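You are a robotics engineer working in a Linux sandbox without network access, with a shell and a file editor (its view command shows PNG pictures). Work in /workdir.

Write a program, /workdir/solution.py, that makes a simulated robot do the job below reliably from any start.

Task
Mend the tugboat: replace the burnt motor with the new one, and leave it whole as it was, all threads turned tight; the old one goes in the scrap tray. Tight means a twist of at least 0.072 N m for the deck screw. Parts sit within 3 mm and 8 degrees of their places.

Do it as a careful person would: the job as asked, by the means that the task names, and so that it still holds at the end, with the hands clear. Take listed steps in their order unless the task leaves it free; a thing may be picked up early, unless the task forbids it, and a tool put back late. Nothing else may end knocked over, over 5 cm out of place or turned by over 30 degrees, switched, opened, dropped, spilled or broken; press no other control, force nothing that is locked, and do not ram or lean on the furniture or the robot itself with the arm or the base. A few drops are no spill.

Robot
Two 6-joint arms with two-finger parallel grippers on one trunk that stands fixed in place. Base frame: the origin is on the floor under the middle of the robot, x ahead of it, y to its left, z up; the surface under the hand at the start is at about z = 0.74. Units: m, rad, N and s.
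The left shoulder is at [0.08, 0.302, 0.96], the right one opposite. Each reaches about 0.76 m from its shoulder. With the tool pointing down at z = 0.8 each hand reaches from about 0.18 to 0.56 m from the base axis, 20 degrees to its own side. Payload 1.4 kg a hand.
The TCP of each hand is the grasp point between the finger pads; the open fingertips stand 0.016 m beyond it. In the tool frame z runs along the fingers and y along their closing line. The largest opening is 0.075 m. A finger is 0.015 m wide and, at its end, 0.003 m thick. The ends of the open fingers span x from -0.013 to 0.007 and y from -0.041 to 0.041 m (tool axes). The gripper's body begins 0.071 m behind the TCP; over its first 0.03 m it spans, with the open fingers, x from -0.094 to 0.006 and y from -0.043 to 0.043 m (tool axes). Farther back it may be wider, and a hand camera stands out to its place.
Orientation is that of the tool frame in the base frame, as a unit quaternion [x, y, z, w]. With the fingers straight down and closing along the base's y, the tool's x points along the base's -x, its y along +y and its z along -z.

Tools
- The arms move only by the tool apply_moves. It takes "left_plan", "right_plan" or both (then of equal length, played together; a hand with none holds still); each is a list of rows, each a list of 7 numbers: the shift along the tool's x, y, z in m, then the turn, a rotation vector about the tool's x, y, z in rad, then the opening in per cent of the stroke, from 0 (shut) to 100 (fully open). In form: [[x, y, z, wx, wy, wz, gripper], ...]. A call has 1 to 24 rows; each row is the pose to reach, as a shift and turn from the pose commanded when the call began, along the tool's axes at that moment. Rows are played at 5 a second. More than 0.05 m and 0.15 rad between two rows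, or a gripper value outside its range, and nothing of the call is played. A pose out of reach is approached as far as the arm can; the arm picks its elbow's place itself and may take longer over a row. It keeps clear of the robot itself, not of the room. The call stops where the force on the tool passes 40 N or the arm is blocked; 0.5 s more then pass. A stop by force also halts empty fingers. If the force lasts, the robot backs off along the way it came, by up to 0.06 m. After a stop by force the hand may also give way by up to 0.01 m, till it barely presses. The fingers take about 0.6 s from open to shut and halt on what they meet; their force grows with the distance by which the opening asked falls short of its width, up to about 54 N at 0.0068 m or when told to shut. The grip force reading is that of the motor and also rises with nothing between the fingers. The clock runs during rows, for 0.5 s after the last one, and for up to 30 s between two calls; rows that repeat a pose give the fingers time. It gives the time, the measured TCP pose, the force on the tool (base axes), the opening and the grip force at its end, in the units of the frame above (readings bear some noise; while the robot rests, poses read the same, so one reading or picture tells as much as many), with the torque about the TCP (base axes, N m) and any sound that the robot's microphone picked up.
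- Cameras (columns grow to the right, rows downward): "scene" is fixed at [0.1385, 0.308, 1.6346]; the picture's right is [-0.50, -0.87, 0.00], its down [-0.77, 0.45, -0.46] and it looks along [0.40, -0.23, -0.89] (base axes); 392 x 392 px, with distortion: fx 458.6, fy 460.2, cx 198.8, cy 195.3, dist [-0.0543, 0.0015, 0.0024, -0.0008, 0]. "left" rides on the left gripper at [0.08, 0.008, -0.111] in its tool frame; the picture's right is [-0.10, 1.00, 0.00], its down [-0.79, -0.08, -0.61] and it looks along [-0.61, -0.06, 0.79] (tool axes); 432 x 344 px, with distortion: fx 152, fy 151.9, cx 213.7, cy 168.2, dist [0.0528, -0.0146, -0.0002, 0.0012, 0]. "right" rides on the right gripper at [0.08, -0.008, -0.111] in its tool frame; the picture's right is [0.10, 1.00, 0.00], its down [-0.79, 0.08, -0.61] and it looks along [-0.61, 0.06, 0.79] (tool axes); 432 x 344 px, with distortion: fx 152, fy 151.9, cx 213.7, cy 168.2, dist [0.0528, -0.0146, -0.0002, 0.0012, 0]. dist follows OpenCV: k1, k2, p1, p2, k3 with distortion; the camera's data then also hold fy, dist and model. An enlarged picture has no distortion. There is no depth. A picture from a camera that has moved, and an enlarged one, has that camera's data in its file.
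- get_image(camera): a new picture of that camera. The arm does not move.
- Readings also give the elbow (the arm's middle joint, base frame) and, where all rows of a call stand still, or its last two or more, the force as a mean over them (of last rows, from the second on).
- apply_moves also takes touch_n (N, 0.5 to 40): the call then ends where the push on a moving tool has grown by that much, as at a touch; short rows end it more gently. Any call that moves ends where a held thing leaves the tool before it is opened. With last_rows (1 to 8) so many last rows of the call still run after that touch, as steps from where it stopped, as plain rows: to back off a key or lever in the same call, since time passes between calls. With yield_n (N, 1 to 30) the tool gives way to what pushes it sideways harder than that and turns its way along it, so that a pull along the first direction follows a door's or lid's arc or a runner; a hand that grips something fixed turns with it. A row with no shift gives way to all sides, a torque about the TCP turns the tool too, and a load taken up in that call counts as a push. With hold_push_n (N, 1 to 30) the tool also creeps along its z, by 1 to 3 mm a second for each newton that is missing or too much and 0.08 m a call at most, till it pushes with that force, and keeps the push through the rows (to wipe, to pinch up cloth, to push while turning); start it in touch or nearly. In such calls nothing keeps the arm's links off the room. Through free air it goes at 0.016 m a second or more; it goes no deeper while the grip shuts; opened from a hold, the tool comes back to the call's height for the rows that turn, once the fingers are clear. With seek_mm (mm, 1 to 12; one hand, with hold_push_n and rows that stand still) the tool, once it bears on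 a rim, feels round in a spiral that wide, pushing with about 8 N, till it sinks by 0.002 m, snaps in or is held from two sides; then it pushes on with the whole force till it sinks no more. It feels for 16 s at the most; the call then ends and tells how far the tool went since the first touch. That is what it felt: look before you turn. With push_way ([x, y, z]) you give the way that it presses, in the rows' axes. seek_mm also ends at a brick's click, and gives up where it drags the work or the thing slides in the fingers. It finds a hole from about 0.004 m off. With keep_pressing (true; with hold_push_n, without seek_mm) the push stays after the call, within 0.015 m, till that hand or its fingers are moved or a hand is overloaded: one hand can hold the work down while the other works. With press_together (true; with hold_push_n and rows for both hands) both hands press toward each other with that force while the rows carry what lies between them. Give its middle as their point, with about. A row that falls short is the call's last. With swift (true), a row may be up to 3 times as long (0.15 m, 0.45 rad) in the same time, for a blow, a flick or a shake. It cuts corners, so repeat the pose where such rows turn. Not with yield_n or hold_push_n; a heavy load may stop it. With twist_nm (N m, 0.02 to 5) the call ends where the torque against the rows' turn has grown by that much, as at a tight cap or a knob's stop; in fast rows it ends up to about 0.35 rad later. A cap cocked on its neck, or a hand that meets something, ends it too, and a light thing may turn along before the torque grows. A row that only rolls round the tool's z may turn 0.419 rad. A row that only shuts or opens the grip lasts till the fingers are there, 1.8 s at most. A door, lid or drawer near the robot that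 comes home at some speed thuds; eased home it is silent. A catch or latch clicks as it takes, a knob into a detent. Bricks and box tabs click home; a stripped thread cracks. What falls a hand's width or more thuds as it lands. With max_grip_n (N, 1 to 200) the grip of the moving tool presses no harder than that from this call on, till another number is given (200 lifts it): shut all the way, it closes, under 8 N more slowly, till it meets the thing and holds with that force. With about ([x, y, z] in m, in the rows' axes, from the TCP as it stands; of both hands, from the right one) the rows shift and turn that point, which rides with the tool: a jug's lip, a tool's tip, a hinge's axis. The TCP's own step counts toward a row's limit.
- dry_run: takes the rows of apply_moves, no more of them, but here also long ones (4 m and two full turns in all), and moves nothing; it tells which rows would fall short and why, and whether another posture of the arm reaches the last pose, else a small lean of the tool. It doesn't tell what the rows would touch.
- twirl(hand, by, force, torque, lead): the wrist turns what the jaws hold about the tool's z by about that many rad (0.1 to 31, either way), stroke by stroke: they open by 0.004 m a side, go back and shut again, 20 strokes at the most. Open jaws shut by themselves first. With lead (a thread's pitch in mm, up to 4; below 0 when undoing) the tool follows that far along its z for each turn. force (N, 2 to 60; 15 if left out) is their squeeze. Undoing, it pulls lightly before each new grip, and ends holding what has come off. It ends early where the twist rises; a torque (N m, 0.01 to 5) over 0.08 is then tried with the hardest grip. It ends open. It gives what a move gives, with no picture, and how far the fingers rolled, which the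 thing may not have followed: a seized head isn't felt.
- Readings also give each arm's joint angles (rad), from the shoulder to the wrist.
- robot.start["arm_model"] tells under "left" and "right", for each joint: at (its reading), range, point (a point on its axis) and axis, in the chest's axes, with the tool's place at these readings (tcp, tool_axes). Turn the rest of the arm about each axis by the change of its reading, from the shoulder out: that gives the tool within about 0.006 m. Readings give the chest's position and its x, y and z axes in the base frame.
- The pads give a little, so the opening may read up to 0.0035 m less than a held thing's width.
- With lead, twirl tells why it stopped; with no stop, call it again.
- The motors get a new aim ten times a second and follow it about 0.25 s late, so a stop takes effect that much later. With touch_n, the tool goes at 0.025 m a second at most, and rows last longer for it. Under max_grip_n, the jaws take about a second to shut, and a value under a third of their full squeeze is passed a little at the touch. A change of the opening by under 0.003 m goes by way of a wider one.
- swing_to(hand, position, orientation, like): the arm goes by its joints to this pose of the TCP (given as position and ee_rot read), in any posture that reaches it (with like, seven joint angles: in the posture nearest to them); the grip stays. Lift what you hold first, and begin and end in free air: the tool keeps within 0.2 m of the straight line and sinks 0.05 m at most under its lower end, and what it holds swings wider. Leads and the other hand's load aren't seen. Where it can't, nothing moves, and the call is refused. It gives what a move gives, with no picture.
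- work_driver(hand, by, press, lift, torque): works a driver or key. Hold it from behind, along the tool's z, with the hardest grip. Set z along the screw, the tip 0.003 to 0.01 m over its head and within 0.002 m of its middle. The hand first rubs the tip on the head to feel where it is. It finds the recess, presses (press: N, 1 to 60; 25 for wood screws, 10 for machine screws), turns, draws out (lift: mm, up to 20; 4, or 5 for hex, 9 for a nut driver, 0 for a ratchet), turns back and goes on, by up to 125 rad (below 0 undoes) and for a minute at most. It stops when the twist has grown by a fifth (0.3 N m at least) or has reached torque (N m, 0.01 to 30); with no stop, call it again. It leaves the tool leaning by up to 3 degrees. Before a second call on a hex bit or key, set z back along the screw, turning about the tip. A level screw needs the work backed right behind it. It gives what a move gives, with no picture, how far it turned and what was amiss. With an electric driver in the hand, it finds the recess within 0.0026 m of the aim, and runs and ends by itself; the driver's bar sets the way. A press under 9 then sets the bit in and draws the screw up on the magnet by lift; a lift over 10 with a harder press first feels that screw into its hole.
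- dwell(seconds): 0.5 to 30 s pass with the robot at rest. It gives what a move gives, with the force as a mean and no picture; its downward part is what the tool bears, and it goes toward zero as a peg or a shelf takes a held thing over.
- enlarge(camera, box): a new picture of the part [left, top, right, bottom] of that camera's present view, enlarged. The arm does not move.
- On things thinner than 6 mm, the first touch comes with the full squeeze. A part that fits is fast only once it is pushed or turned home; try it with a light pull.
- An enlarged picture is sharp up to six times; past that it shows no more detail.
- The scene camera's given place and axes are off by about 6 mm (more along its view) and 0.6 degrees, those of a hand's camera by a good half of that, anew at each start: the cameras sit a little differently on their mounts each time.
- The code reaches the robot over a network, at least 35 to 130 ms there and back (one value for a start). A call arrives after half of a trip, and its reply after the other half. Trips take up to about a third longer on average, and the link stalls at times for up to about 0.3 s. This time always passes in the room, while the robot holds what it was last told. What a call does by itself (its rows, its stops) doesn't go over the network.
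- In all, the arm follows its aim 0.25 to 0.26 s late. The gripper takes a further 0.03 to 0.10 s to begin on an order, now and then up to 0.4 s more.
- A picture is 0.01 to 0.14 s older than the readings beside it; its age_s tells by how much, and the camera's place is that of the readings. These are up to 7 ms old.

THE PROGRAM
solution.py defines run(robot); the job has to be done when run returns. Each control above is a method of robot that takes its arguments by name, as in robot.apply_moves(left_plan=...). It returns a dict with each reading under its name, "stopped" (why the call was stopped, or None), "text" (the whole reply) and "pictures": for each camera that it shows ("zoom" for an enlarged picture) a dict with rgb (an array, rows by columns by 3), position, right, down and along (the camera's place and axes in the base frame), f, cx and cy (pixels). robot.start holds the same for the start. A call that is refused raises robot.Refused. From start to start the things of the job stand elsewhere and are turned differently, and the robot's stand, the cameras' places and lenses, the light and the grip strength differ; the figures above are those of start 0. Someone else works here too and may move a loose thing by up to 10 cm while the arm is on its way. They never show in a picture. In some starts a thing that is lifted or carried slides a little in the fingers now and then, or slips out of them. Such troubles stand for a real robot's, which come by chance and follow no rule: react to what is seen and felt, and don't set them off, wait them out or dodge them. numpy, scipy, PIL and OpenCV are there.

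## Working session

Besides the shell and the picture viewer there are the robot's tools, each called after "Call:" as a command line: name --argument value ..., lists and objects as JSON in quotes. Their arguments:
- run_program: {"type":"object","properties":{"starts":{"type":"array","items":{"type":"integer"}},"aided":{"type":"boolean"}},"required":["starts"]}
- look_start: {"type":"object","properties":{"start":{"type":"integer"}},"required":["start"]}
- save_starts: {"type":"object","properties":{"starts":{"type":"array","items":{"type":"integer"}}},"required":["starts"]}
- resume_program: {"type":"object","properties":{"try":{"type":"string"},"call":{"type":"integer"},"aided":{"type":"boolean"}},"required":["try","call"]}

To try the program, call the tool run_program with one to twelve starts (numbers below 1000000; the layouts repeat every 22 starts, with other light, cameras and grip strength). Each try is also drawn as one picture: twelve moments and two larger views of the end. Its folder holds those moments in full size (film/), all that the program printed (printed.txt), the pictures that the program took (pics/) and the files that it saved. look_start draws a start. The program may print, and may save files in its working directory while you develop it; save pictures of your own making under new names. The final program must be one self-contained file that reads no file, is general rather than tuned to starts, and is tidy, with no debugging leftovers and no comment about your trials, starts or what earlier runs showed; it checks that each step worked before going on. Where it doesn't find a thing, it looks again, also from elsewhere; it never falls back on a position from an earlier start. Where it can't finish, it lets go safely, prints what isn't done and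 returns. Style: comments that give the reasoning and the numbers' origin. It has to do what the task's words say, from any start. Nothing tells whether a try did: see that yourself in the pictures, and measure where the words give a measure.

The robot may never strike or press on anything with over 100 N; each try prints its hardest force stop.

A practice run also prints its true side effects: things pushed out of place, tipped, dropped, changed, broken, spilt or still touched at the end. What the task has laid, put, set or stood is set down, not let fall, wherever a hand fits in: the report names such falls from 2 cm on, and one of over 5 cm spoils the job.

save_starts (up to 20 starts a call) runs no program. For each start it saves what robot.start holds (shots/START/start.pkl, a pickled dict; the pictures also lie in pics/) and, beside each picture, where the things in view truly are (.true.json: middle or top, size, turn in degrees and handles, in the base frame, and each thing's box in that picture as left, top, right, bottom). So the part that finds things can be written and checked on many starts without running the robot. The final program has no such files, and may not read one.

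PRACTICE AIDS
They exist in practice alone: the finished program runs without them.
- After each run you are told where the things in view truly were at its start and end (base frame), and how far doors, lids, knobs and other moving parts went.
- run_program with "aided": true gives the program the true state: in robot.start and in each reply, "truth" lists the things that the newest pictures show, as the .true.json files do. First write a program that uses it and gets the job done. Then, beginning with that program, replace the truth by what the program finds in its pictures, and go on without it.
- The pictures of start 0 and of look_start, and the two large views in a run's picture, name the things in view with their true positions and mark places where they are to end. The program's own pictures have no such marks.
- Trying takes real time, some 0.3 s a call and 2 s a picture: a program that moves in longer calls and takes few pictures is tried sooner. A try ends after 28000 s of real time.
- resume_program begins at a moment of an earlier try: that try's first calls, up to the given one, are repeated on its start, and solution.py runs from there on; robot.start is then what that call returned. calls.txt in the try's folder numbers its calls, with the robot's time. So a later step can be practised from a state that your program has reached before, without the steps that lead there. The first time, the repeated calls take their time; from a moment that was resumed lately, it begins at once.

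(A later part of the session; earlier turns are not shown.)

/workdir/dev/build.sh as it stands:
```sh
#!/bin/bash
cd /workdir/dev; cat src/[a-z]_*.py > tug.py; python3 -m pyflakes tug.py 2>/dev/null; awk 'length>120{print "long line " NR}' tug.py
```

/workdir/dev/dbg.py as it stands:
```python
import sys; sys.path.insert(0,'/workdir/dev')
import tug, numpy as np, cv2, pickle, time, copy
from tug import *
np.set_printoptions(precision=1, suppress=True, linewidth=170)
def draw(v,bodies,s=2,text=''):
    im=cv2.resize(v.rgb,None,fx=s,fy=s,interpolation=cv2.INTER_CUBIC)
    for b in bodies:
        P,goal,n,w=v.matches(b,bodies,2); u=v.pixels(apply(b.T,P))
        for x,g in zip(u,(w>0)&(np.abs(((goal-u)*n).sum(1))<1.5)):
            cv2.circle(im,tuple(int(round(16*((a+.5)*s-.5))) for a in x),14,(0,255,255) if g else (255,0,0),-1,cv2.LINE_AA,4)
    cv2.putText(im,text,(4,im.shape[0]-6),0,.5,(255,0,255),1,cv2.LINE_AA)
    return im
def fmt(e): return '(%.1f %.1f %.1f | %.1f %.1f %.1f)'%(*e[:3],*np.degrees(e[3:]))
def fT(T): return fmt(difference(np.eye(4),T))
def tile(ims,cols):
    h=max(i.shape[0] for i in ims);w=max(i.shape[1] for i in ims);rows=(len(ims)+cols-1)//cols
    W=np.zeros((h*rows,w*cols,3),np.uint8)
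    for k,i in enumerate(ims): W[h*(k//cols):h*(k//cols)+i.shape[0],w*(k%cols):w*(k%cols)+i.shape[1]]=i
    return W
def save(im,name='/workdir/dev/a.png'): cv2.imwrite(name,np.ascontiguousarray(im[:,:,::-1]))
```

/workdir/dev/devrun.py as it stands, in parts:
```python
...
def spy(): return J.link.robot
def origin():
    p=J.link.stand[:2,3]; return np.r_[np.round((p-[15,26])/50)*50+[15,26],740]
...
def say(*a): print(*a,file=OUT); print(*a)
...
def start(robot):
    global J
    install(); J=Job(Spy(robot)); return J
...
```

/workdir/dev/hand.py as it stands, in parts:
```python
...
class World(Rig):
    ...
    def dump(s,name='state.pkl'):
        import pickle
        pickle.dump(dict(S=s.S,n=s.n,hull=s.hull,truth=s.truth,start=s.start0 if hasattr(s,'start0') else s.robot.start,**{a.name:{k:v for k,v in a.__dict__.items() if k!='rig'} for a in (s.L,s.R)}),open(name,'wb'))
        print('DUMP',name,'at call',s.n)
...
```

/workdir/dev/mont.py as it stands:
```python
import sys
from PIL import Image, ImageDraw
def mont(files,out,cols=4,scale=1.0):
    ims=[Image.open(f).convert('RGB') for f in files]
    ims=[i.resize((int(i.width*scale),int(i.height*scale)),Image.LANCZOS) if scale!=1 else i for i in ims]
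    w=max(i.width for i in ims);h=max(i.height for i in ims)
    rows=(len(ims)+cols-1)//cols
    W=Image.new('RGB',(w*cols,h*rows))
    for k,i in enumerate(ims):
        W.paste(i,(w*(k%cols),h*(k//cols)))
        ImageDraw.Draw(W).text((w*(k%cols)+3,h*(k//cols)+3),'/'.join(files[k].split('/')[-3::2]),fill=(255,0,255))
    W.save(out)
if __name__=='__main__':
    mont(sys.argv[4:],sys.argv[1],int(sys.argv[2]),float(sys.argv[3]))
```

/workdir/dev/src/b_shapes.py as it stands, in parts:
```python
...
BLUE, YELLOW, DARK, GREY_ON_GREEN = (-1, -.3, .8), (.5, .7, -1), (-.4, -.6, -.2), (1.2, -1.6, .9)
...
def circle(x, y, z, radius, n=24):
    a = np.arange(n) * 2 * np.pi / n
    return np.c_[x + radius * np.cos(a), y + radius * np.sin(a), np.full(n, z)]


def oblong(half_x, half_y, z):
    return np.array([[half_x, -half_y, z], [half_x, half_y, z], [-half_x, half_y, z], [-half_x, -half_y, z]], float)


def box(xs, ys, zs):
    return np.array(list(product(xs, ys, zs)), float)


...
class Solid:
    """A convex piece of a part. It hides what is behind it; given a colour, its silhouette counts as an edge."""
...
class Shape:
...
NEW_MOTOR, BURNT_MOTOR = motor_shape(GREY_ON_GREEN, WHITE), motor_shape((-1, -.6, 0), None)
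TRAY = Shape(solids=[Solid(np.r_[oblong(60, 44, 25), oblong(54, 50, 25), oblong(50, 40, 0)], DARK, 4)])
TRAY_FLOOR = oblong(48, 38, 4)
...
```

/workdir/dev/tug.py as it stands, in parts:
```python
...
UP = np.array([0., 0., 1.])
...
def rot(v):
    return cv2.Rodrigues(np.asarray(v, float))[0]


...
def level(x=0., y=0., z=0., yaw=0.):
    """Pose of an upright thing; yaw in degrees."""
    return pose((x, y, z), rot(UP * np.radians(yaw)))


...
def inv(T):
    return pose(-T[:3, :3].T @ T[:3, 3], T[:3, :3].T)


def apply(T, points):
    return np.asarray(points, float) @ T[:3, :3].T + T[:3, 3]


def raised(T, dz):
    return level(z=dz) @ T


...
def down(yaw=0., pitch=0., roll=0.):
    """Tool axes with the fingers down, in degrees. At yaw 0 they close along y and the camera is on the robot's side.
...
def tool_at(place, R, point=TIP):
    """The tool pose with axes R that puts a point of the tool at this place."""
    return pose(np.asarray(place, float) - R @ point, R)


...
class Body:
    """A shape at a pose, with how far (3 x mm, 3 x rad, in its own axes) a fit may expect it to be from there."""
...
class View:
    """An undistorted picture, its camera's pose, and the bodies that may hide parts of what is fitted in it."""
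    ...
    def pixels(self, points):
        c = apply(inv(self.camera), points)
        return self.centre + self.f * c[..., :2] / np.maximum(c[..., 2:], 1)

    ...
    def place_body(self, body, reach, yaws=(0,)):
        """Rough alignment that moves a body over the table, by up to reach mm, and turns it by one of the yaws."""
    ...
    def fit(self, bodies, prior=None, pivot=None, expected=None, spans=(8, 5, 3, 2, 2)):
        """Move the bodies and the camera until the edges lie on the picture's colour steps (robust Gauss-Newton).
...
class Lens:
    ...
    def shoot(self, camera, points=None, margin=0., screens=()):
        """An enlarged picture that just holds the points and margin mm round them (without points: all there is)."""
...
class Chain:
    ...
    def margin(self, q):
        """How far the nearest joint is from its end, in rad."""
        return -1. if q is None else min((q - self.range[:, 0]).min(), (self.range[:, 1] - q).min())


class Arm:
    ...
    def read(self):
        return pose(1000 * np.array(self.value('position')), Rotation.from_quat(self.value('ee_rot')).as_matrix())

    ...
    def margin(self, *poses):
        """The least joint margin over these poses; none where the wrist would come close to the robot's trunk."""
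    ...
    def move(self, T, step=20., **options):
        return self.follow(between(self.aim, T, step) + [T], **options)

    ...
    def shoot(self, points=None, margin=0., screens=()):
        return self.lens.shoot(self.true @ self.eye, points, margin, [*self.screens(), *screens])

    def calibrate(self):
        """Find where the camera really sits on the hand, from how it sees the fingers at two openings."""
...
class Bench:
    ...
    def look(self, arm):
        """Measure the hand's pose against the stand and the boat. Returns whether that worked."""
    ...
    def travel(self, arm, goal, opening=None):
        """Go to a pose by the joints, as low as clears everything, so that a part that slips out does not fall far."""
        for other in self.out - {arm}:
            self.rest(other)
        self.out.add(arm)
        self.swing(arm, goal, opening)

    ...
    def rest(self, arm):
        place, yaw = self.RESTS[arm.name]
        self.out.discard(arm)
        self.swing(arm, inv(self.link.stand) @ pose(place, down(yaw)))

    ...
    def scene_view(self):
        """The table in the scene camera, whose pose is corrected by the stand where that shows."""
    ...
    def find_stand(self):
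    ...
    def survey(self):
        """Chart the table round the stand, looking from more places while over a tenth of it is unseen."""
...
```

View /workdir/dev/a.png

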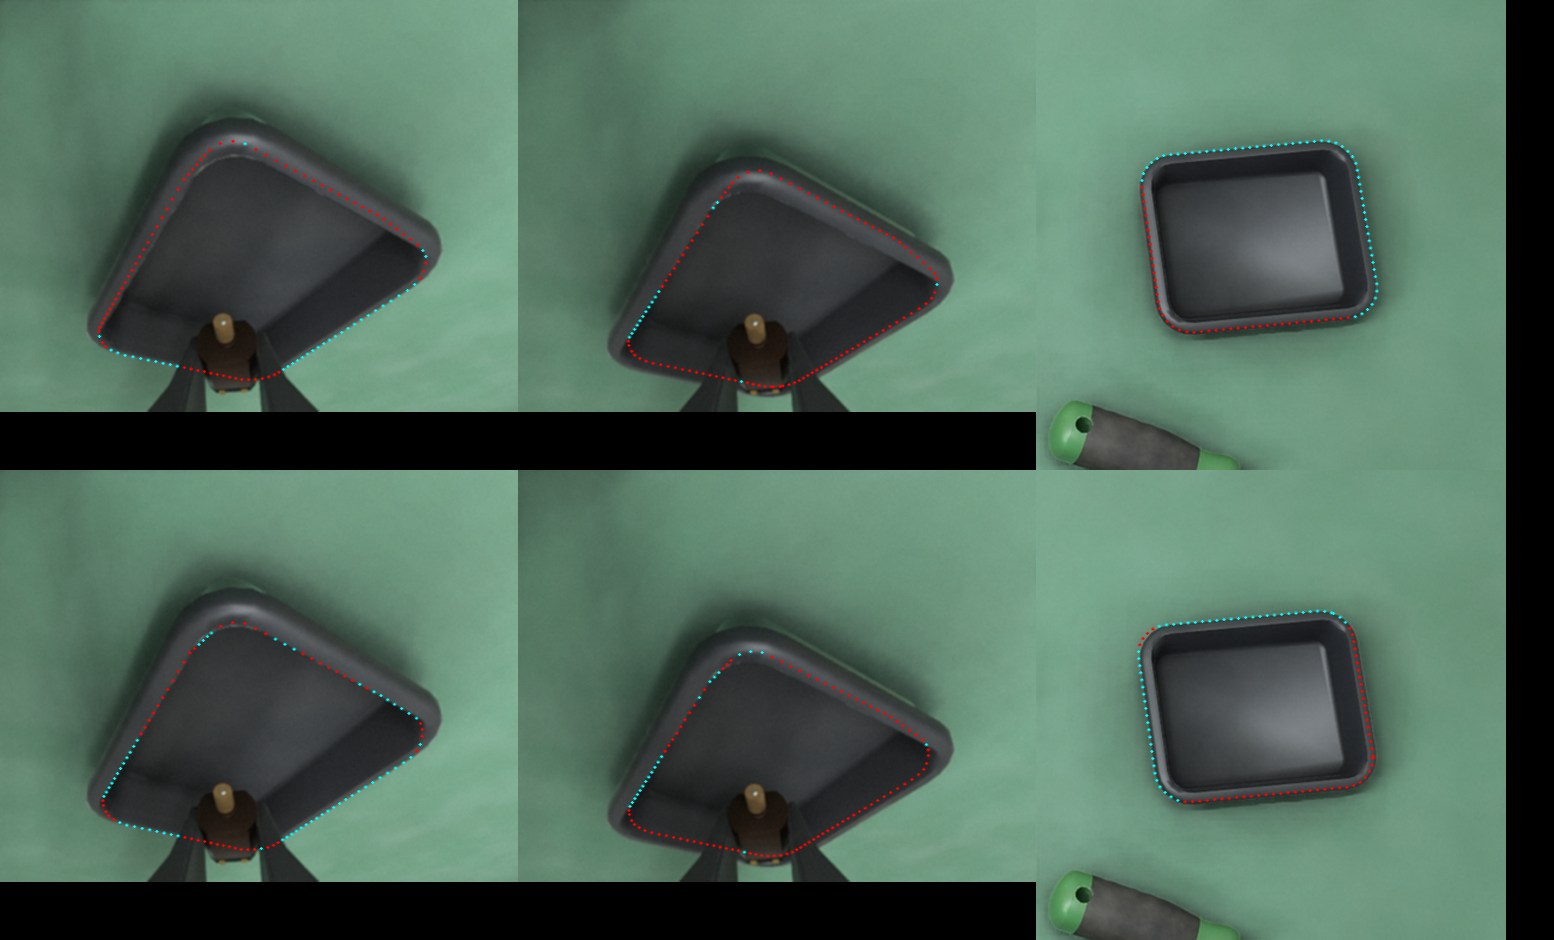

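```bash
cd /workdir/dev; cat > t.py <<'E'
from dbg import *
from scipy.ndimage import map_coordinates
def rounded(hx,hy,r,z):
    c=circle(0,0,z,r,20)@rot(UP*np.pi/20).T
    return c+np.sign(c)*[hx-r,hy-r,0]
def load(run,k):
    rgb,f,c,cam,Ts=pickle.load(open(f'/workdir/runs/{run}/v{k:03d}.pkl','rb'))
    return View(dict(rgb=rgb,f=f,cx=c[0],cy=c[1]),cam),Ts
V=[load('035_start6',k)[0] for k in (12,21,30,18)]
Ds=[]
for v in V:
    s=v.smooth; g=(s[...,1]-.5*(s[...,0]+s[...,2]))/(s.sum(2)+30); m=(g<.025).astype('u1')
    n,l=cv2.connectedComponents(m); u=v.pixels(np.array([-10,-248,10.])).astype(int); m=(l==l[u[1],u[0]]).astype('u1')
    c=max(cv2.findContours(m,0,1)[0],key=len); m=cv2.fillPoly(m*0,[c],1)
    Ds.append(cv2.distanceTransform(1-m,2,5)-cv2.distanceTransform(m,2,5))
def shape(p): hx,hy,r,z,bx,by,br=p[:7]; return Shape(solids=[Solid(np.r_[rounded(hx,hy,r,z),rounded(hx-1,hy-1,r-1,z+2),rounded(bx,by,br,0)],(.6,-1.2,.3),4)])
def T(p,i): return level(*(p[7+3*i:10+3*i]+[-10,-248,0]),-87)
def res(p):
    out=[]
    for i,(v,D) in enumerate(zip(V,Ds)):
        P=apply(T(p,i),np.r_[rounded(*p[:4]),rounded(p[0]-1,p[1]-1,p[2]-1,p[3]+2),rounded(*p[4:7],0)]); u=v.pixels(P)
        a=np.arange(0,360,6)*np.pi/180; d=np.c_[np.cos(a),np.sin(a)]
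        m=np.argwhere(D<0)[:,::-1]; m=m[(m[:,1]<(270 if i<3 else 999))]
        e=(u@d.T).max(0)-(m@d.T).max(0)
        if i<3: e=e*(d[:,1]<.45)
        out.append(e)
    return np.r_[np.concatenate(out),p[7:]/np.tile([4,4,2],4)*3,(p[3]-23)*3]
r=least_squares(res,np.r_[60,50,14,23,52,42,10,np.zeros(12)],loss='soft_l1'); print(r.x,np.abs(r.fun).mean())
save(tile([draw(v,[Body(shape(r.x),T(r.x,i))],1.2) for i,v in enumerate(V)],2))
E
python3 t.py
```

```text
[59.4 49.6 19.6 24.7 46.5 42.9 23.1  2.8 -0.6  0.5  8.8 -6.9  4.8  1.6 -2.3  0.8 -0.3  0.3 -0. ] 0.6774617330894058
```

View /workdir/dev/a.png

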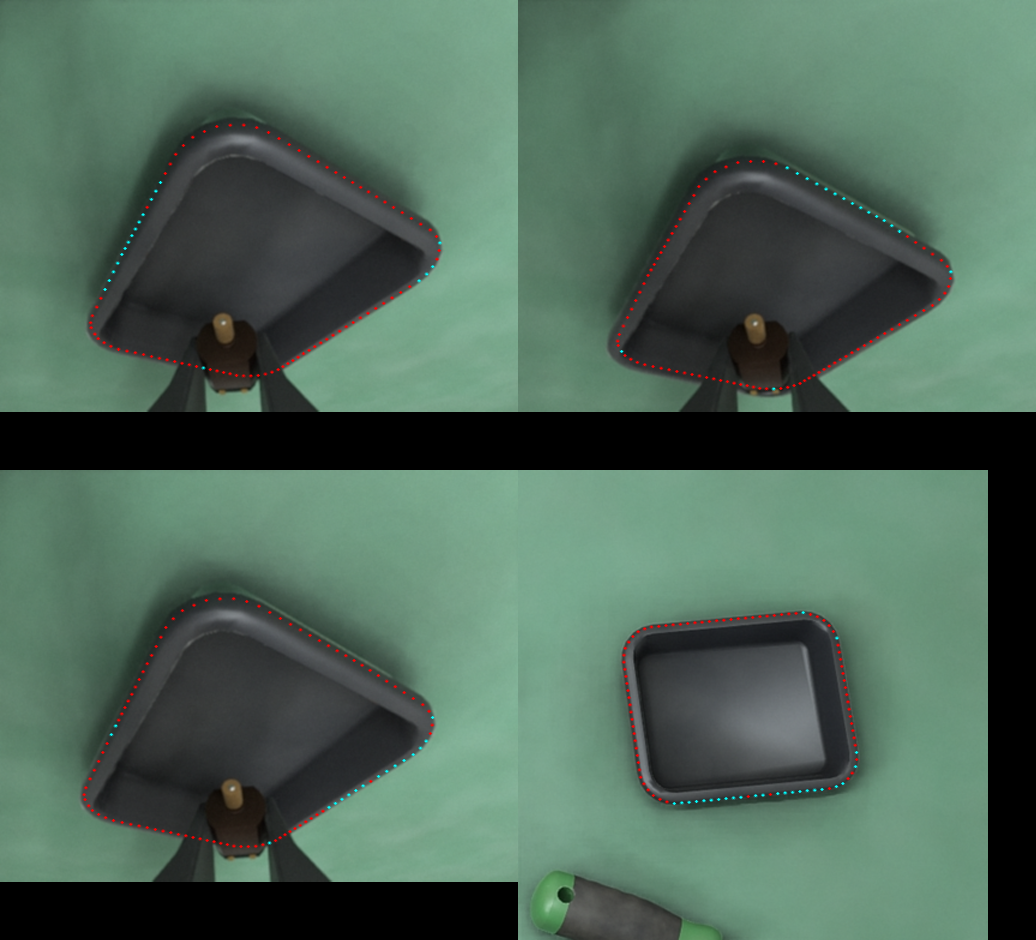

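```bash
cd /workdir/dev; cat > t.py <<'E'
from dbg import *
J,n,truth=pickle.load(open('/workdir/runs/035_start6/snap_fail.pkl','rb'))
for k,T in J.loose.items(): print(k,fT(T))
E
python3 t.py
```

```text
new motor (31.3 101.9 7.5 | 0.0 0.0 179.8)
wheelhouse (-96.0 45.2 -0.0 | 0.0 0.0 -0.1)
deck (-71.5 200.1 -0.0 | 0.0 0.0 -0.0)
clip (-119.3 -39.1 -0.0 | 0.0 0.0 -0.0)
scrap tray (-12.9 -252.5 2.1 | 0.9 -0.8 -86.6)
burnt motor (-12.0 -253.0 13.6 | 0.0 0.0 40.1)
```

```bash
cd /workdir/runs; grep -n -m1 -A14 "find new motor" 026_start6/log.txt 026_start3/log.txt; ls -d 026*
```

```text
026_start6/log.txt:19:#19 find new motor
026_start6/log.txt-20-      v7 58/104 cam (0.0 -0.0 -0.0 | 0.0 -0.0 -0.0) body (31.3 101.9 7.5 | 0.0 0.0 179.8)
026_start6/log.txt-21-SNAP 0 at call 21 pics 15 clock 17.6
026_start6/log.txt-22-   T@20 tugboat hull [ 0.  0. 35.] yaw -90.0 tilt 0 [ 8. 63.]
026_start6/log.txt-23-   T@20 boat deck [ 0.  0. 65.] yaw -90.0 tilt 0 [44. 86.]
026_start6/log.txt-24-   T@20 new motor [-84. -88.   8.] yaw -73.0 tilt 0 [ 0. 15.]
026_start6/log.txt-25-   T@20 scrap tray [ -10. -248.   12.] yaw -87.0 tilt 0 [ 0. 25.]
026_start6/log.txt-26-   T@20 wheelhouse [  0. -22.  68.] yaw -90.0 tilt 0 [51. 84.]
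026_start6/log.txt-27-   T@20 deck screw [ 9. 70. 49.] yaw -90.0 tilt 0 [44. 55.]
026_start6/log.txt-28-===== 1 take the wheelhouse off
026_start6/log.txt-29-#21 take_off wheelhouse (0, -57, 52)
026_start6/log.txt-30-#21 .travel left (0.0 -26.7 127.6 | 116.4 -116.4 20.5) 54
026_start6/log.txt-31-      v8 113/118 194/201 cam (-7.1 -3.5 0.6 | 0.7 0.6 -0.2) body (0.2 -0.1 -0.0 | -0.0 0.0 -0.2)
026_start6/log.txt-32-#23 .hold_boat (0, -57, 52)
026_start6/log.txt-33-      v9 128/137 204/226 cam (-14.8 -6.8 10.6 | 1.3 -2.9 1.6) body (0.6 0.0 0.0 | -0.0 0.0 -0.1)
--
026_start3/log.txt:18:#18 find new motor
026_start3/log.txt-19-      v6 53/86 cam (-0.0 -0.0 0.0 | -0.0 0.0 -0.0) body (31.7 -99.5 7.5 | -0.0 0.0 -0.1)
026_start3/log.txt-20-SNAP 0 at call 20 pics 14 clock 16.5
026_start3/log.txt-21-   T@19 new motor [ 124. -273.    8.] yaw 83.0 tilt 0 [ 0. 15.]
026_start3/log.txt-22-   T@19 tugboat hull [ 0.  0. 35.] yaw -90.0 tilt 0 [ 8. 63.]
026_start3/log.txt-23-   T@19 scrap tray [  -8. -246.   12.] yaw 42.0 tilt 0 [ 0. 25.]
026_start3/log.txt-24-   T@19 boat deck [ 0.  0. 65.] yaw -90.0 tilt 0 [44. 86.]
026_start3/log.txt-25-   T@19 wheelhouse [  0. -22.  68.] yaw -90.0 tilt 0 [51. 84.]
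026_start3/log.txt-26-   T@18 deck screw [ 9. 70. 49.] yaw -90.0 tilt 0 [44. 55.]
026_start3/log.txt-27-===== 1 take the wheelhouse off
026_start3/log.txt-28-#20 take_off wheelhouse (0, -57, 52)
026_start3/log.txt-29-#20 .travel left (-0.0 -26.7 127.6 | 116.4 116.4 -20.5) 54
026_start3/log.txt-30-      v7 85/102 203/210 cam (-5.3 -5.7 5.1 | -1.9 -3.0 -2.2) body (-0.0 -0.3 0.0 | 0.0 0.0 0.2)
026_start3/log.txt-31-#22 .hold_boat (0, -57, 52)
026_start3/log.txt-32-      v8 128/136 216/226 cam (-4.9 -0.1 1.0 | -1.0 -1.9 0.1) body (0.0 -0.4 0.0 | -0.0 0.0 0.0)
026_start0
026_start16
026_start3
026_start6
```

```bash
cd /workdir; python3 - <<'E'
import re
p='dev/src/b_shapes.py'; s=open(p).read()
s=s.replace('''def box(xs, ys, zs):''','''def rounded(half_x, half_y, z, radius):
    arcs = circle(0, 0, z, radius, 20) @ rot(UP * np.pi / 20)
    return arcs + np.sign(arcs) * [half_x - radius, half_y - radius, 0]


def box(xs, ys, zs):''')
s=s.replace("TRAY = Shape(solids=[Solid(np.r_[oblong(60, 44, 25), oblong(54, 50, 25), oblong(50, 40, 0)], DARK, 4)])","TRAY = Shape(solids=[Solid(np.r_[rounded(60.5, 50.5, 24.5, 19), rounded(50, 42, 0, 15)], (.6, -1.2, .3), 4)])")
open(p,'w').write(s)
E
dev/build.sh
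cat > solution.py <<'E'
import sys; sys.path.insert(0,'/workdir/dev')
import devrun as D
from dbg import *
def run(robot):
    J=D.start(robot); a=J.left; r=J.right
    for arm in (r,a): J.rest(arm)
    J.find_stand(); a.calibrate(); r.calibrate(); J.survey()
    t=D.spy().truth['new motor'][0]; c=1000*np.array(t['centre'])-D.origin(); T=level(*c[:2],7.5,t['yaw']-90)@level(0,-6,0)
    J.loose['new motor']=T; D.say(fT(T))
    v=J.scene_view(); v=J.scene.shoot(v.camera,apply(T,NEW_MOTOR.corners),20); save(v.rgb,'s.png'); pickle.dump((v.rgb,v.f,v.centre,v.camera,T,T),open('s.pkl','wb'))
    k=0
    for yaw in (40,0,-45,-90):
      for h,p in ((45,0),):
        G=tool_at((*c[:2],h),down(yaw,p))
        if a.margin(G)<.05: continue
        J.travel(a,raised(G,50),40); J.look(a); a.move(G); J.look(a)
        v=a.shoot(apply(T,NEW_MOTOR.corners),8); save(v.rgb,f'm{k}.png'); pickle.dump((v.rgb,v.f,v.centre,v.camera,T,T),open(f'm{k}.pkl','wb')); k+=1
E
```

```text
(no output)
```

Call:
run_program --starts '[4,6,7,13,15,21]' --aided true

```text
start 4: the program crashed; ended at 55 s after 36 calls; force stops 0; side effects: none; picture: runs/036_start4/film.png
truly, at the start (base frame, m): tugboat hull middle [0.515, 0.126, 0.775], turned -90.0 degrees; new motor middle [0.383, 0.21, 0.748], turned -75.0 degrees; boat deck middle [0.515, 0.126, 0.805], turned -90.0 degrees; wheelhouse middle [0.515, 0.104, 0.808], turned -90.0 degrees; scrap tray top [0.526, -0.102, 0.744], turned -87.0 degrees; cross screwdriver middle [0.387, -0.067, 0.755], turned -80.0 degrees; scrap tray middle [0.526, -0.102, 0.752], turned -87.0 degrees
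truly, at the end (base frame, m): tugboat hull middle [0.515, 0.126, 0.775], turned -90.0 degrees; new motor middle [0.383, 0.21, 0.748], turned -75.0 degrees; boat deck middle [0.515, 0.126, 0.805], turned -90.0 degrees; wheelhouse middle [0.515, 0.104, 0.808], turned -90.0 degrees; scrap tray top [0.526, -0.102, 0.744], turned -87.0 degrees; cross screwdriver middle [0.387, -0.067, 0.755], turned -80.0 degrees; scrap tray middle [0.526, -0.102, 0.752], turned -87.0 degrees; screw tray middle [0.625, 0.33, 0.746], turned -90.0 degrees
Traceback (most recent call last):
  File "solution.py", line 7, in run
    J.find_stand(); a.calibrate(); r.calibrate(); J.survey()
    ~~~~~~~~~~~~^^
  File "/workdir/dev/devrun.py", line 44, in g
    try: return f(s,*a,**k)
                ~^^^^^^^^^^
  File "/workdir/dev/tug.py", line 992, in find_stand
    raise Failed('the boat is not to be seen')
tug.Failed: the boat is not to be seen

start 6: the program ran to its end; ended at 43 s after 39 calls; force stops 0; side effects: none; picture: runs/036_start6/film.png
truly, at the start (base frame, m): tugboat hull middle [0.565, 0.176, 0.775], turned -90.0 degrees; new motor middle [0.481, 0.088, 0.748], turned -73.0 degrees; boat deck middle [0.565, 0.176, 0.805], turned -90.0 degrees; wheelhouse middle [0.565, 0.154, 0.808], turned -90.0 degrees; scrap tray top [0.555, -0.072, 0.744], turned -87.0 degrees; cross screwdriver middle [0.423, -0.049, 0.755], turned -110.0 degrees; scrap tray middle [0.555, -0.072, 0.752], turned -87.0 degrees
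truly, at the end (base frame, m): tugboat hull middle [0.565, 0.176, 0.775], turned -90.0 degrees; new motor middle [0.481, 0.088, 0.748], turned -73.0 degrees; boat deck middle [0.565, 0.176, 0.805], turned -90.0 degrees; wheelhouse middle [0.565, 0.154, 0.808], turned -90.0 degrees; scrap tray top [0.555, -0.072, 0.744], turned -87.0 degrees; cross screwdriver middle [0.423, -0.049, 0.755], turned -110.0 degrees; scrap tray middle [0.555, -0.072, 0.752], turned -87.0 degrees; screw tray middle [0.675, 0.38, 0.746], turned -90.0 degrees; tugboat leaflet middle [0.853, 0.229, 0.873], turned -96.0 degrees
(-85.8 -82.3 7.5 | -0.0 -0.0 -163.0)

start 7: the program ran to its end; ended at 41 s after 38 calls; force stops 0; side effects: none; picture: runs/036_start7/film.png
truly, at the start (base frame, m): tugboat hull middle [0.515, 0.026, 0.775], turned -90.0 degrees; new motor middle [0.405, 0.022, 0.748], turned 171.0 degrees; boat deck middle [0.515, 0.026, 0.805], turned -90.0 degrees; wheelhouse middle [0.515, 0.004, 0.808], turned -90.0 degrees; scrap tray top [0.562, -0.193, 0.744], turned -64.0 degrees; cross screwdriver middle [0.363, -0.138, 0.755], turned -79.0 degrees; screw tray middle [0.625, 0.23, 0.746], turned -90.0 degrees; scrap tray middle [0.562, -0.193, 0.752], turned -64.0 degrees
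truly, at the end (base frame, m): tugboat hull middle [0.515, 0.026, 0.775], turned -90.0 degrees; new motor middle [0.405, 0.022, 0.748], turned 171.0 degrees; boat deck middle [0.515, 0.026, 0.805], turned -90.0 degrees; wheelhouse middle [0.515, 0.004, 0.808], turned -90.0 degrees; scrap tray top [0.562, -0.193, 0.744], turned -64.0 degrees; cross screwdriver middle [0.363, -0.138, 0.755], turned -79.0 degrees; scrap tray middle [0.562, -0.193, 0.752], turned -64.0 degrees; screw tray middle [0.625, 0.23, 0.746], turned -90.0 degrees
(-104.1 -4.9 7.5 | 0.0 0.0 81.0)

start 13: the program ran to its end; ended at 24 s after 20 calls; force stops 0; side effects: none; picture: runs/036_start13/film.png
truly, at the start (base frame, m): tugboat hull middle [0.465, 0.026, 0.775], turned -90.0 degrees; new motor middle [0.376, -0.17, 0.748], turned -120.0 degrees; boat deck middle [0.465, 0.026, 0.805], turned -90.0 degrees; wheelhouse middle [0.465, 0.004, 0.808], turned -90.0 degrees; scrap tray top [0.528, -0.292, 0.744], turned 168.0 degrees; cross screwdriver middle [0.387, -0.314, 0.755], turned -79.0 degrees; scrap tray middle [0.528, -0.292, 0.752], turned 168.0 degrees; screw tray middle [0.575, 0.23, 0.746], turned -90.0 degrees
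truly, at the end (base frame, m): tugboat hull middle [0.465, 0.026, 0.775], turned -90.0 degrees; new motor middle [0.376, -0.17, 0.748], turned -120.0 degrees; boat deck middle [0.465, 0.026, 0.805], turned -90.0 degrees; wheelhouse middle [0.465, 0.004, 0.808], turned -90.0 degrees; scrap tray top [0.528, -0.292, 0.744], turned 168.0 degrees; cross screwdriver middle [0.387, -0.314, 0.755], turned -79.0 degrees; scrap tray middle [0.528, -0.292, 0.752], turned 168.0 degrees; screw tray middle [0.575, 0.23, 0.746], turned -90.0 degrees
(-86.0 -190.8 7.5 | 0.0 0.0 150.0)

start 15: the program ran to its end; ended at 38 s after 37 calls; force stops 0; side effects: none; picture: runs/036_start15/film.png
truly, at the start (base frame, m): tugboat hull middle [0.465, 0.176, 0.775], turned -90.0 degrees; new motor middle [0.338, 0.023, 0.748], turned -75.0 degrees; boat deck middle [0.465, 0.176, 0.805], turned -90.0 degrees; wheelhouse middle [0.465, 0.154, 0.808], turned -90.0 degrees; scrap tray top [0.591, -0.005, 0.744], turned -107.0 degrees; cross screwdriver middle [0.435, -0.078, 0.755], turned -60.0 degrees; scrap tray middle [0.591, -0.005, 0.752], turned -107.0 degrees; screw tray middle [0.575, 0.38, 0.746], turned -90.0 degrees
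truly, at the end (base frame, m): tugboat hull middle [0.465, 0.176, 0.775], turned -90.0 degrees; new motor middle [0.338, 0.023, 0.748], turned -75.0 degrees; boat deck middle [0.465, 0.176, 0.805], turned -90.0 degrees; wheelhouse middle [0.465, 0.154, 0.808], turned -90.0 degrees; scrap tray top [0.591, -0.005, 0.744], turned -107.0 degrees; cross screwdriver middle [0.435, -0.078, 0.755], turned -60.0 degrees; scrap tray middle [0.591, -0.005, 0.752], turned -107.0 degrees; screw tray middle [0.575, 0.38, 0.746], turned -90.0 degrees
(-128.6 -147.2 7.5 | -0.0 -0.0 -165.0)

start 21: the program ran to its end; ended at 36 s after 36 calls; force stops 0; side effects: none; picture: runs/036_start21/film.png
truly, at the start (base frame, m): tugboat hull middle [0.515, 0.176, 0.775], turned -90.0 degrees; new motor middle [0.43, 0.206, 0.748], turned 59.0 degrees; boat deck middle [0.515, 0.176, 0.805], turned -90.0 degrees; wheelhouse middle [0.515, 0.154, 0.808], turned -90.0 degrees; scrap tray top [0.596, -0.033, 0.744], turned -116.0 degrees; cross screwdriver middle [0.438, -0.137, 0.755], turned -62.0 degrees; screw tray middle [0.625, 0.38, 0.746], turned -90.0 degrees; scrap tray middle [0.596, -0.033, 0.752], turned -116.0 degrees
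truly, at the end (base frame, m): tugboat hull middle [0.515, 0.176, 0.775], turned -90.0 degrees; new motor middle [0.43, 0.206, 0.748], turned 59.0 degrees; boat deck middle [0.515, 0.176, 0.805], turned -90.0 degrees; wheelhouse middle [0.515, 0.154, 0.808], turned -90.0 degrees; scrap tray top [0.596, -0.033, 0.744], turned -116.0 degrees; screw tray middle [0.625, 0.38, 0.746], turned -90.0 degrees; scrap tray middle [0.596, -0.033, 0.752], turned -116.0 degrees; cross screwdriver middle [0.438, -0.137, 0.755], turned -62.0 degrees; tugboat leaflet middle [0.809, 0.216, 0.873], turned -91.0 degrees
(-88.1 24.9 7.5 | 0.0 0.0 -31.0)
```

```bash
cd /workdir/runs; cat 036_start4/log.txt; cat > ../dev/t.py <<'E'
from dbg import *
import glob
ims=[]
for f in sorted(glob.glob('/workdir/runs/036_start*/[ms]*.pkl')):
    if 'snap' in f: continue
    rgb,F,c,cam,T,_=pickle.load(open(f,'rb')); v=View(dict(rgb=rgb,f=F,cx=c[0],cy=c[1]),cam)
    b=Body(NEW_MOTOR,T,(8,8,2,.02,.02,.2)); v.place_body(b,6,range(-8,9,8)); v.fit([b],spans=(6,4,3,2))
    print(f[-14:],b.matched,b.seen,fT(inv(T)@b.T)); ims.append(draw(v,[b],.75,f[-13:]))
save(tile(ims,5))
E
python3 ../dev/t.py
```

```text
#0 rest right
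#1 rest left
#2 find_stand
      v1 91/391 cam (-0.0 0.0 -0.0 | 0.0 0.0 -0.0) body (395.4 -245.7 0.0 | 0.1 -0.0 55.2)
      v2 21/174 cam (-0.0 0.0 -0.0 | 0.0 0.0 -0.0) body (23.6 -183.1 0.0 | 0.0 0.0 80.4)
      v3 41/459 cam (-0.0 -0.0 -0.0 | 0.0 0.0 -0.0) body (206.9 204.3 0.0 | -0.0 -0.1 28.9)
      v4 34/375 cam (-0.0 -0.0 0.0 | -0.0 0.0 -0.0) body (-147.5 -429.5 -0.0 | -0.0 -0.0 -179.1)
#7 .travel left (-202.8 93.2 193.1 | 32.7 151.9 -7.3)
      v5 38/218 cam (0.0 -0.0 0.0 | 0.0 -0.0 -0.0) body (234.6 -29.0 -0.0 | -0.1 -0.1 -0.7)
      v6 119/368 cam (-0.0 0.0 0.0 | 0.0 -0.0 0.0) body (0.4 51.9 -0.1 | -0.3 -0.1 2.7)
      v7 63/251 cam (0.0 -0.0 0.0 | -0.0 -0.0 -0.0) body (265.6 201.4 -0.0 | -0.0 -0.1 97.2)
      v8 31/283 cam (-0.0 -0.0 -0.0 | 0.0 0.0 -0.0) body (-249.1 -391.8 0.0 | -0.0 -0.0 0.5)
#13 .travel left (12.9 77.4 193.1 | 20.0 153.9 -4.4)
      v9 26/386 cam (0.0 -0.0 0.0 | -0.0 -0.0 -0.0) body (21.4 -127.5 -0.0 | -0.0 -0.0 -174.9)
      v10 197/375 cam (-0.0 0.0 -0.0 | 0.0 -0.0 0.0) body (25.1 33.0 0.2 | -0.5 1.2 0.7)
      v11 85/382 cam (-0.0 -0.0 0.0 | -0.0 -0.0 -0.0) body (335.4 -20.0 -0.0 | 0.1 0.1 7.1)
      v12 23/372 cam (-0.0 -0.0 -0.0 | -0.0 0.0 0.0) body (171.7 228.9 0.0 | -0.0 0.0 -109.2)
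#19 .travel right (-196.1 -246.9 194.3 | -44.0 149.4 9.8)
#19 ..rest left
      v13 86/215 cam (0.0 0.0 0.0 | 0.0 -0.0 0.0) body (4.6 27.8 -0.1 | -0.0 0.1 8.0)
      v14 43/352 cam (-0.0 -0.0 -0.0 | -0.0 0.0 -0.0) body (64.1 -111.3 0.1 | 0.1 -0.0 11.5)
#24 .travel right (15.9 -227.7 194.3 | -27.9 152.8 6.2)
      v15 21/321 cam (0.0 0.0 0.0 | 0.0 -0.0 0.0) body (5.9 -196.0 -0.0 | 0.0 0.0 70.2)
      v16 90/375 cam (-0.0 0.0 0.0 | 0.0 0.0 0.0) body (11.4 0.6 -0.0 | -0.0 -0.1 7.2)
      v17 58/368 cam (0.0 -0.0 0.0 | 0.0 -0.0 -0.0) body (323.1 -82.5 -0.0 | 0.0 -0.0 -134.9)
      v18 49/200 cam (0.0 0.0 0.0 | 0.0 -0.0 -0.0) body (259.9 209.3 -0.1 | 0.0 -0.1 143.0)
#30 .rest right
      v19 22/174 cam (-0.0 0.0 -0.0 | 0.0 0.0 0.0) body (18.9 -183.0 0.0 | 0.0 0.0 81.3)
      v20 92/391 cam (-0.0 0.0 -0.0 | 0.0 0.0 -0.0) body (395.3 -245.7 0.0 | 0.1 -0.1 55.2)
      v21 42/459 cam (-0.0 -0.0 0.0 | -0.0 -0.0 -0.0) body (206.0 205.1 -0.0 | 0.1 0.1 29.6)
      v22 34/375 cam (-0.0 -0.0 0.0 | -0.0 0.0 -0.0) body (-147.5 -429.4 -0.0 | -0.0 -0.1 -179.1)
_start13/s.pkl 65 135 (-0.9 1.7 0.0 | 0.1 -0.0 -0.6)
start15/m0.pkl 72 135 (0.1 3.2 -0.4 | 0.2 -0.1 0.2)
start15/m1.pkl 68 150 (-0.9 1.0 -0.2 | -1.3 -0.0 2.1)
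start15/m2.pkl 96 142 (-0.0 2.1 -0.6 | -0.8 -0.0 0.8)
start15/m3.pkl 89 143 (1.3 2.6 -1.3 | -0.7 0.1 0.4)
_start15/s.pkl 99 150 (0.8 2.0 0.0 | -0.5 0.0 0.3)
start21/m0.pkl 91 142 (0.3 1.6 -0.9 | -0.7 -0.0 -0.4)
start21/m1.pkl 85 150 (1.0 1.4 -0.0 | -0.7 0.1 -1.9)
start21/m2.pkl 90 134 (1.5 0.0 -2.4 | 0.1 -0.0 -0.1)
start21/m3.pkl 74 133 (0.6 -0.1 -1.4 | 0.4 0.0 0.3)
_start21/s.pkl 83 150 (-0.6 1.2 -0.1 | -0.2 0.0 -0.4)
_start6/m0.pkl 60 135 (-2.0 -0.4 -2.6 | -0.3 -0.0 1.1)
_start6/m1.pkl 64 150 (-1.9 1.1 0.1 | -1.5 -0.0 0.9)
_start6/m2.pkl 90 143 (-1.5 1.8 -0.8 | -1.0 0.0 0.3)
_start6/m3.pkl 95 143 (0.2 2.2 -1.1 | -1.4 0.1 -0.2)
6_start6/s.pkl 96 150 (-0.3 1.3 -0.1 | -0.4 0.0 -0.4)
_start7/m0.pkl 66 134 (1.2 0.5 -1.5 | 0.1 0.1 -0.3)
_start7/m1.pkl 68 132 (0.3 0.1 -1.2 | 0.3 -0.0 -0.3)
_start7/m2.pkl 76 135 (-0.9 0.1 -2.0 | 0.2 -0.0 0.0)
_start7/m3.pkl 74 135 (-0.3 0.8 -1.8 | -0.3 -0.0 1.3)
6_start7/s.pkl 69 135 (-0.5 1.1 -0.2 | -0.1 -0.0 -0.5)
```

View /workdir/dev/a.png

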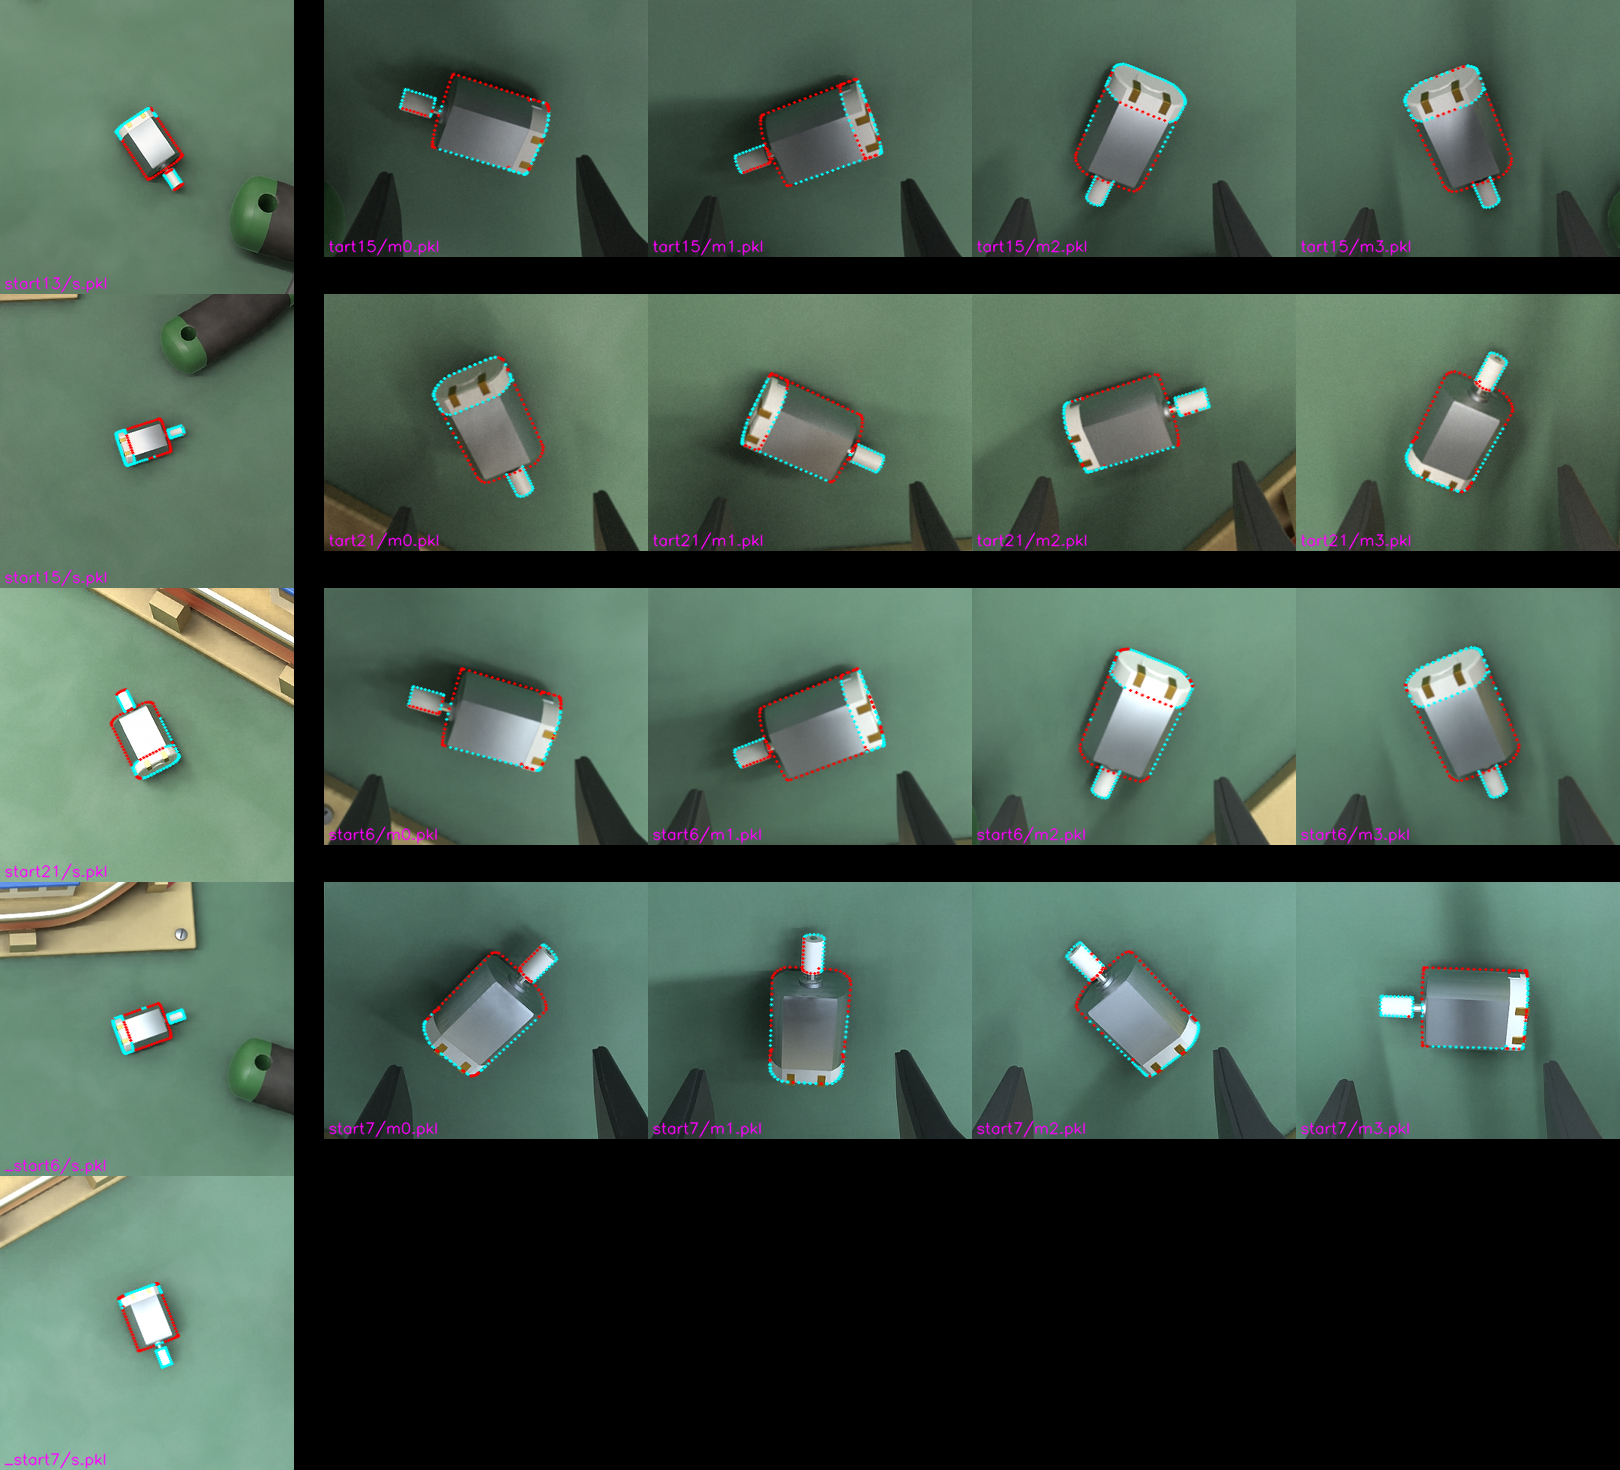

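```bash
cd /workdir/runs/036_start4; ls pics | head -40; python3 ../../dev/mont.py ../../dev/a.png 3 1.1 $(ls pics/*zoom*.png | head -1) v010.jpg $(ls pics/*zoom*.png | sed -n 6p)
```

```text
000_left.json
000_left.png
000_right.json
000_right.png
000_scene.json
000_scene.png
003_zoom.json
003_zoom.png
004_zoom.json
004_zoom.png
005_zoom.json
005_zoom.png
007_zoom.json
007_zoom.png
008_zoom.json
008_zoom.png
011_zoom.json
011_zoom.png
012_zoom.json
012_zoom.png
013_zoom.json
013_zoom.png
014_zoom.json
014_zoom.png
015_zoom.json
015_zoom.png
018_zoom.json
018_zoom.png
019_zoom.json
019_zoom.png
020_zoom.json
020_zoom.png
021_zoom.json
021_zoom.png
022_zoom.json
022_zoom.png
026_zoom.json
026_zoom.png
027_zoom.json
027_zoom.png
```

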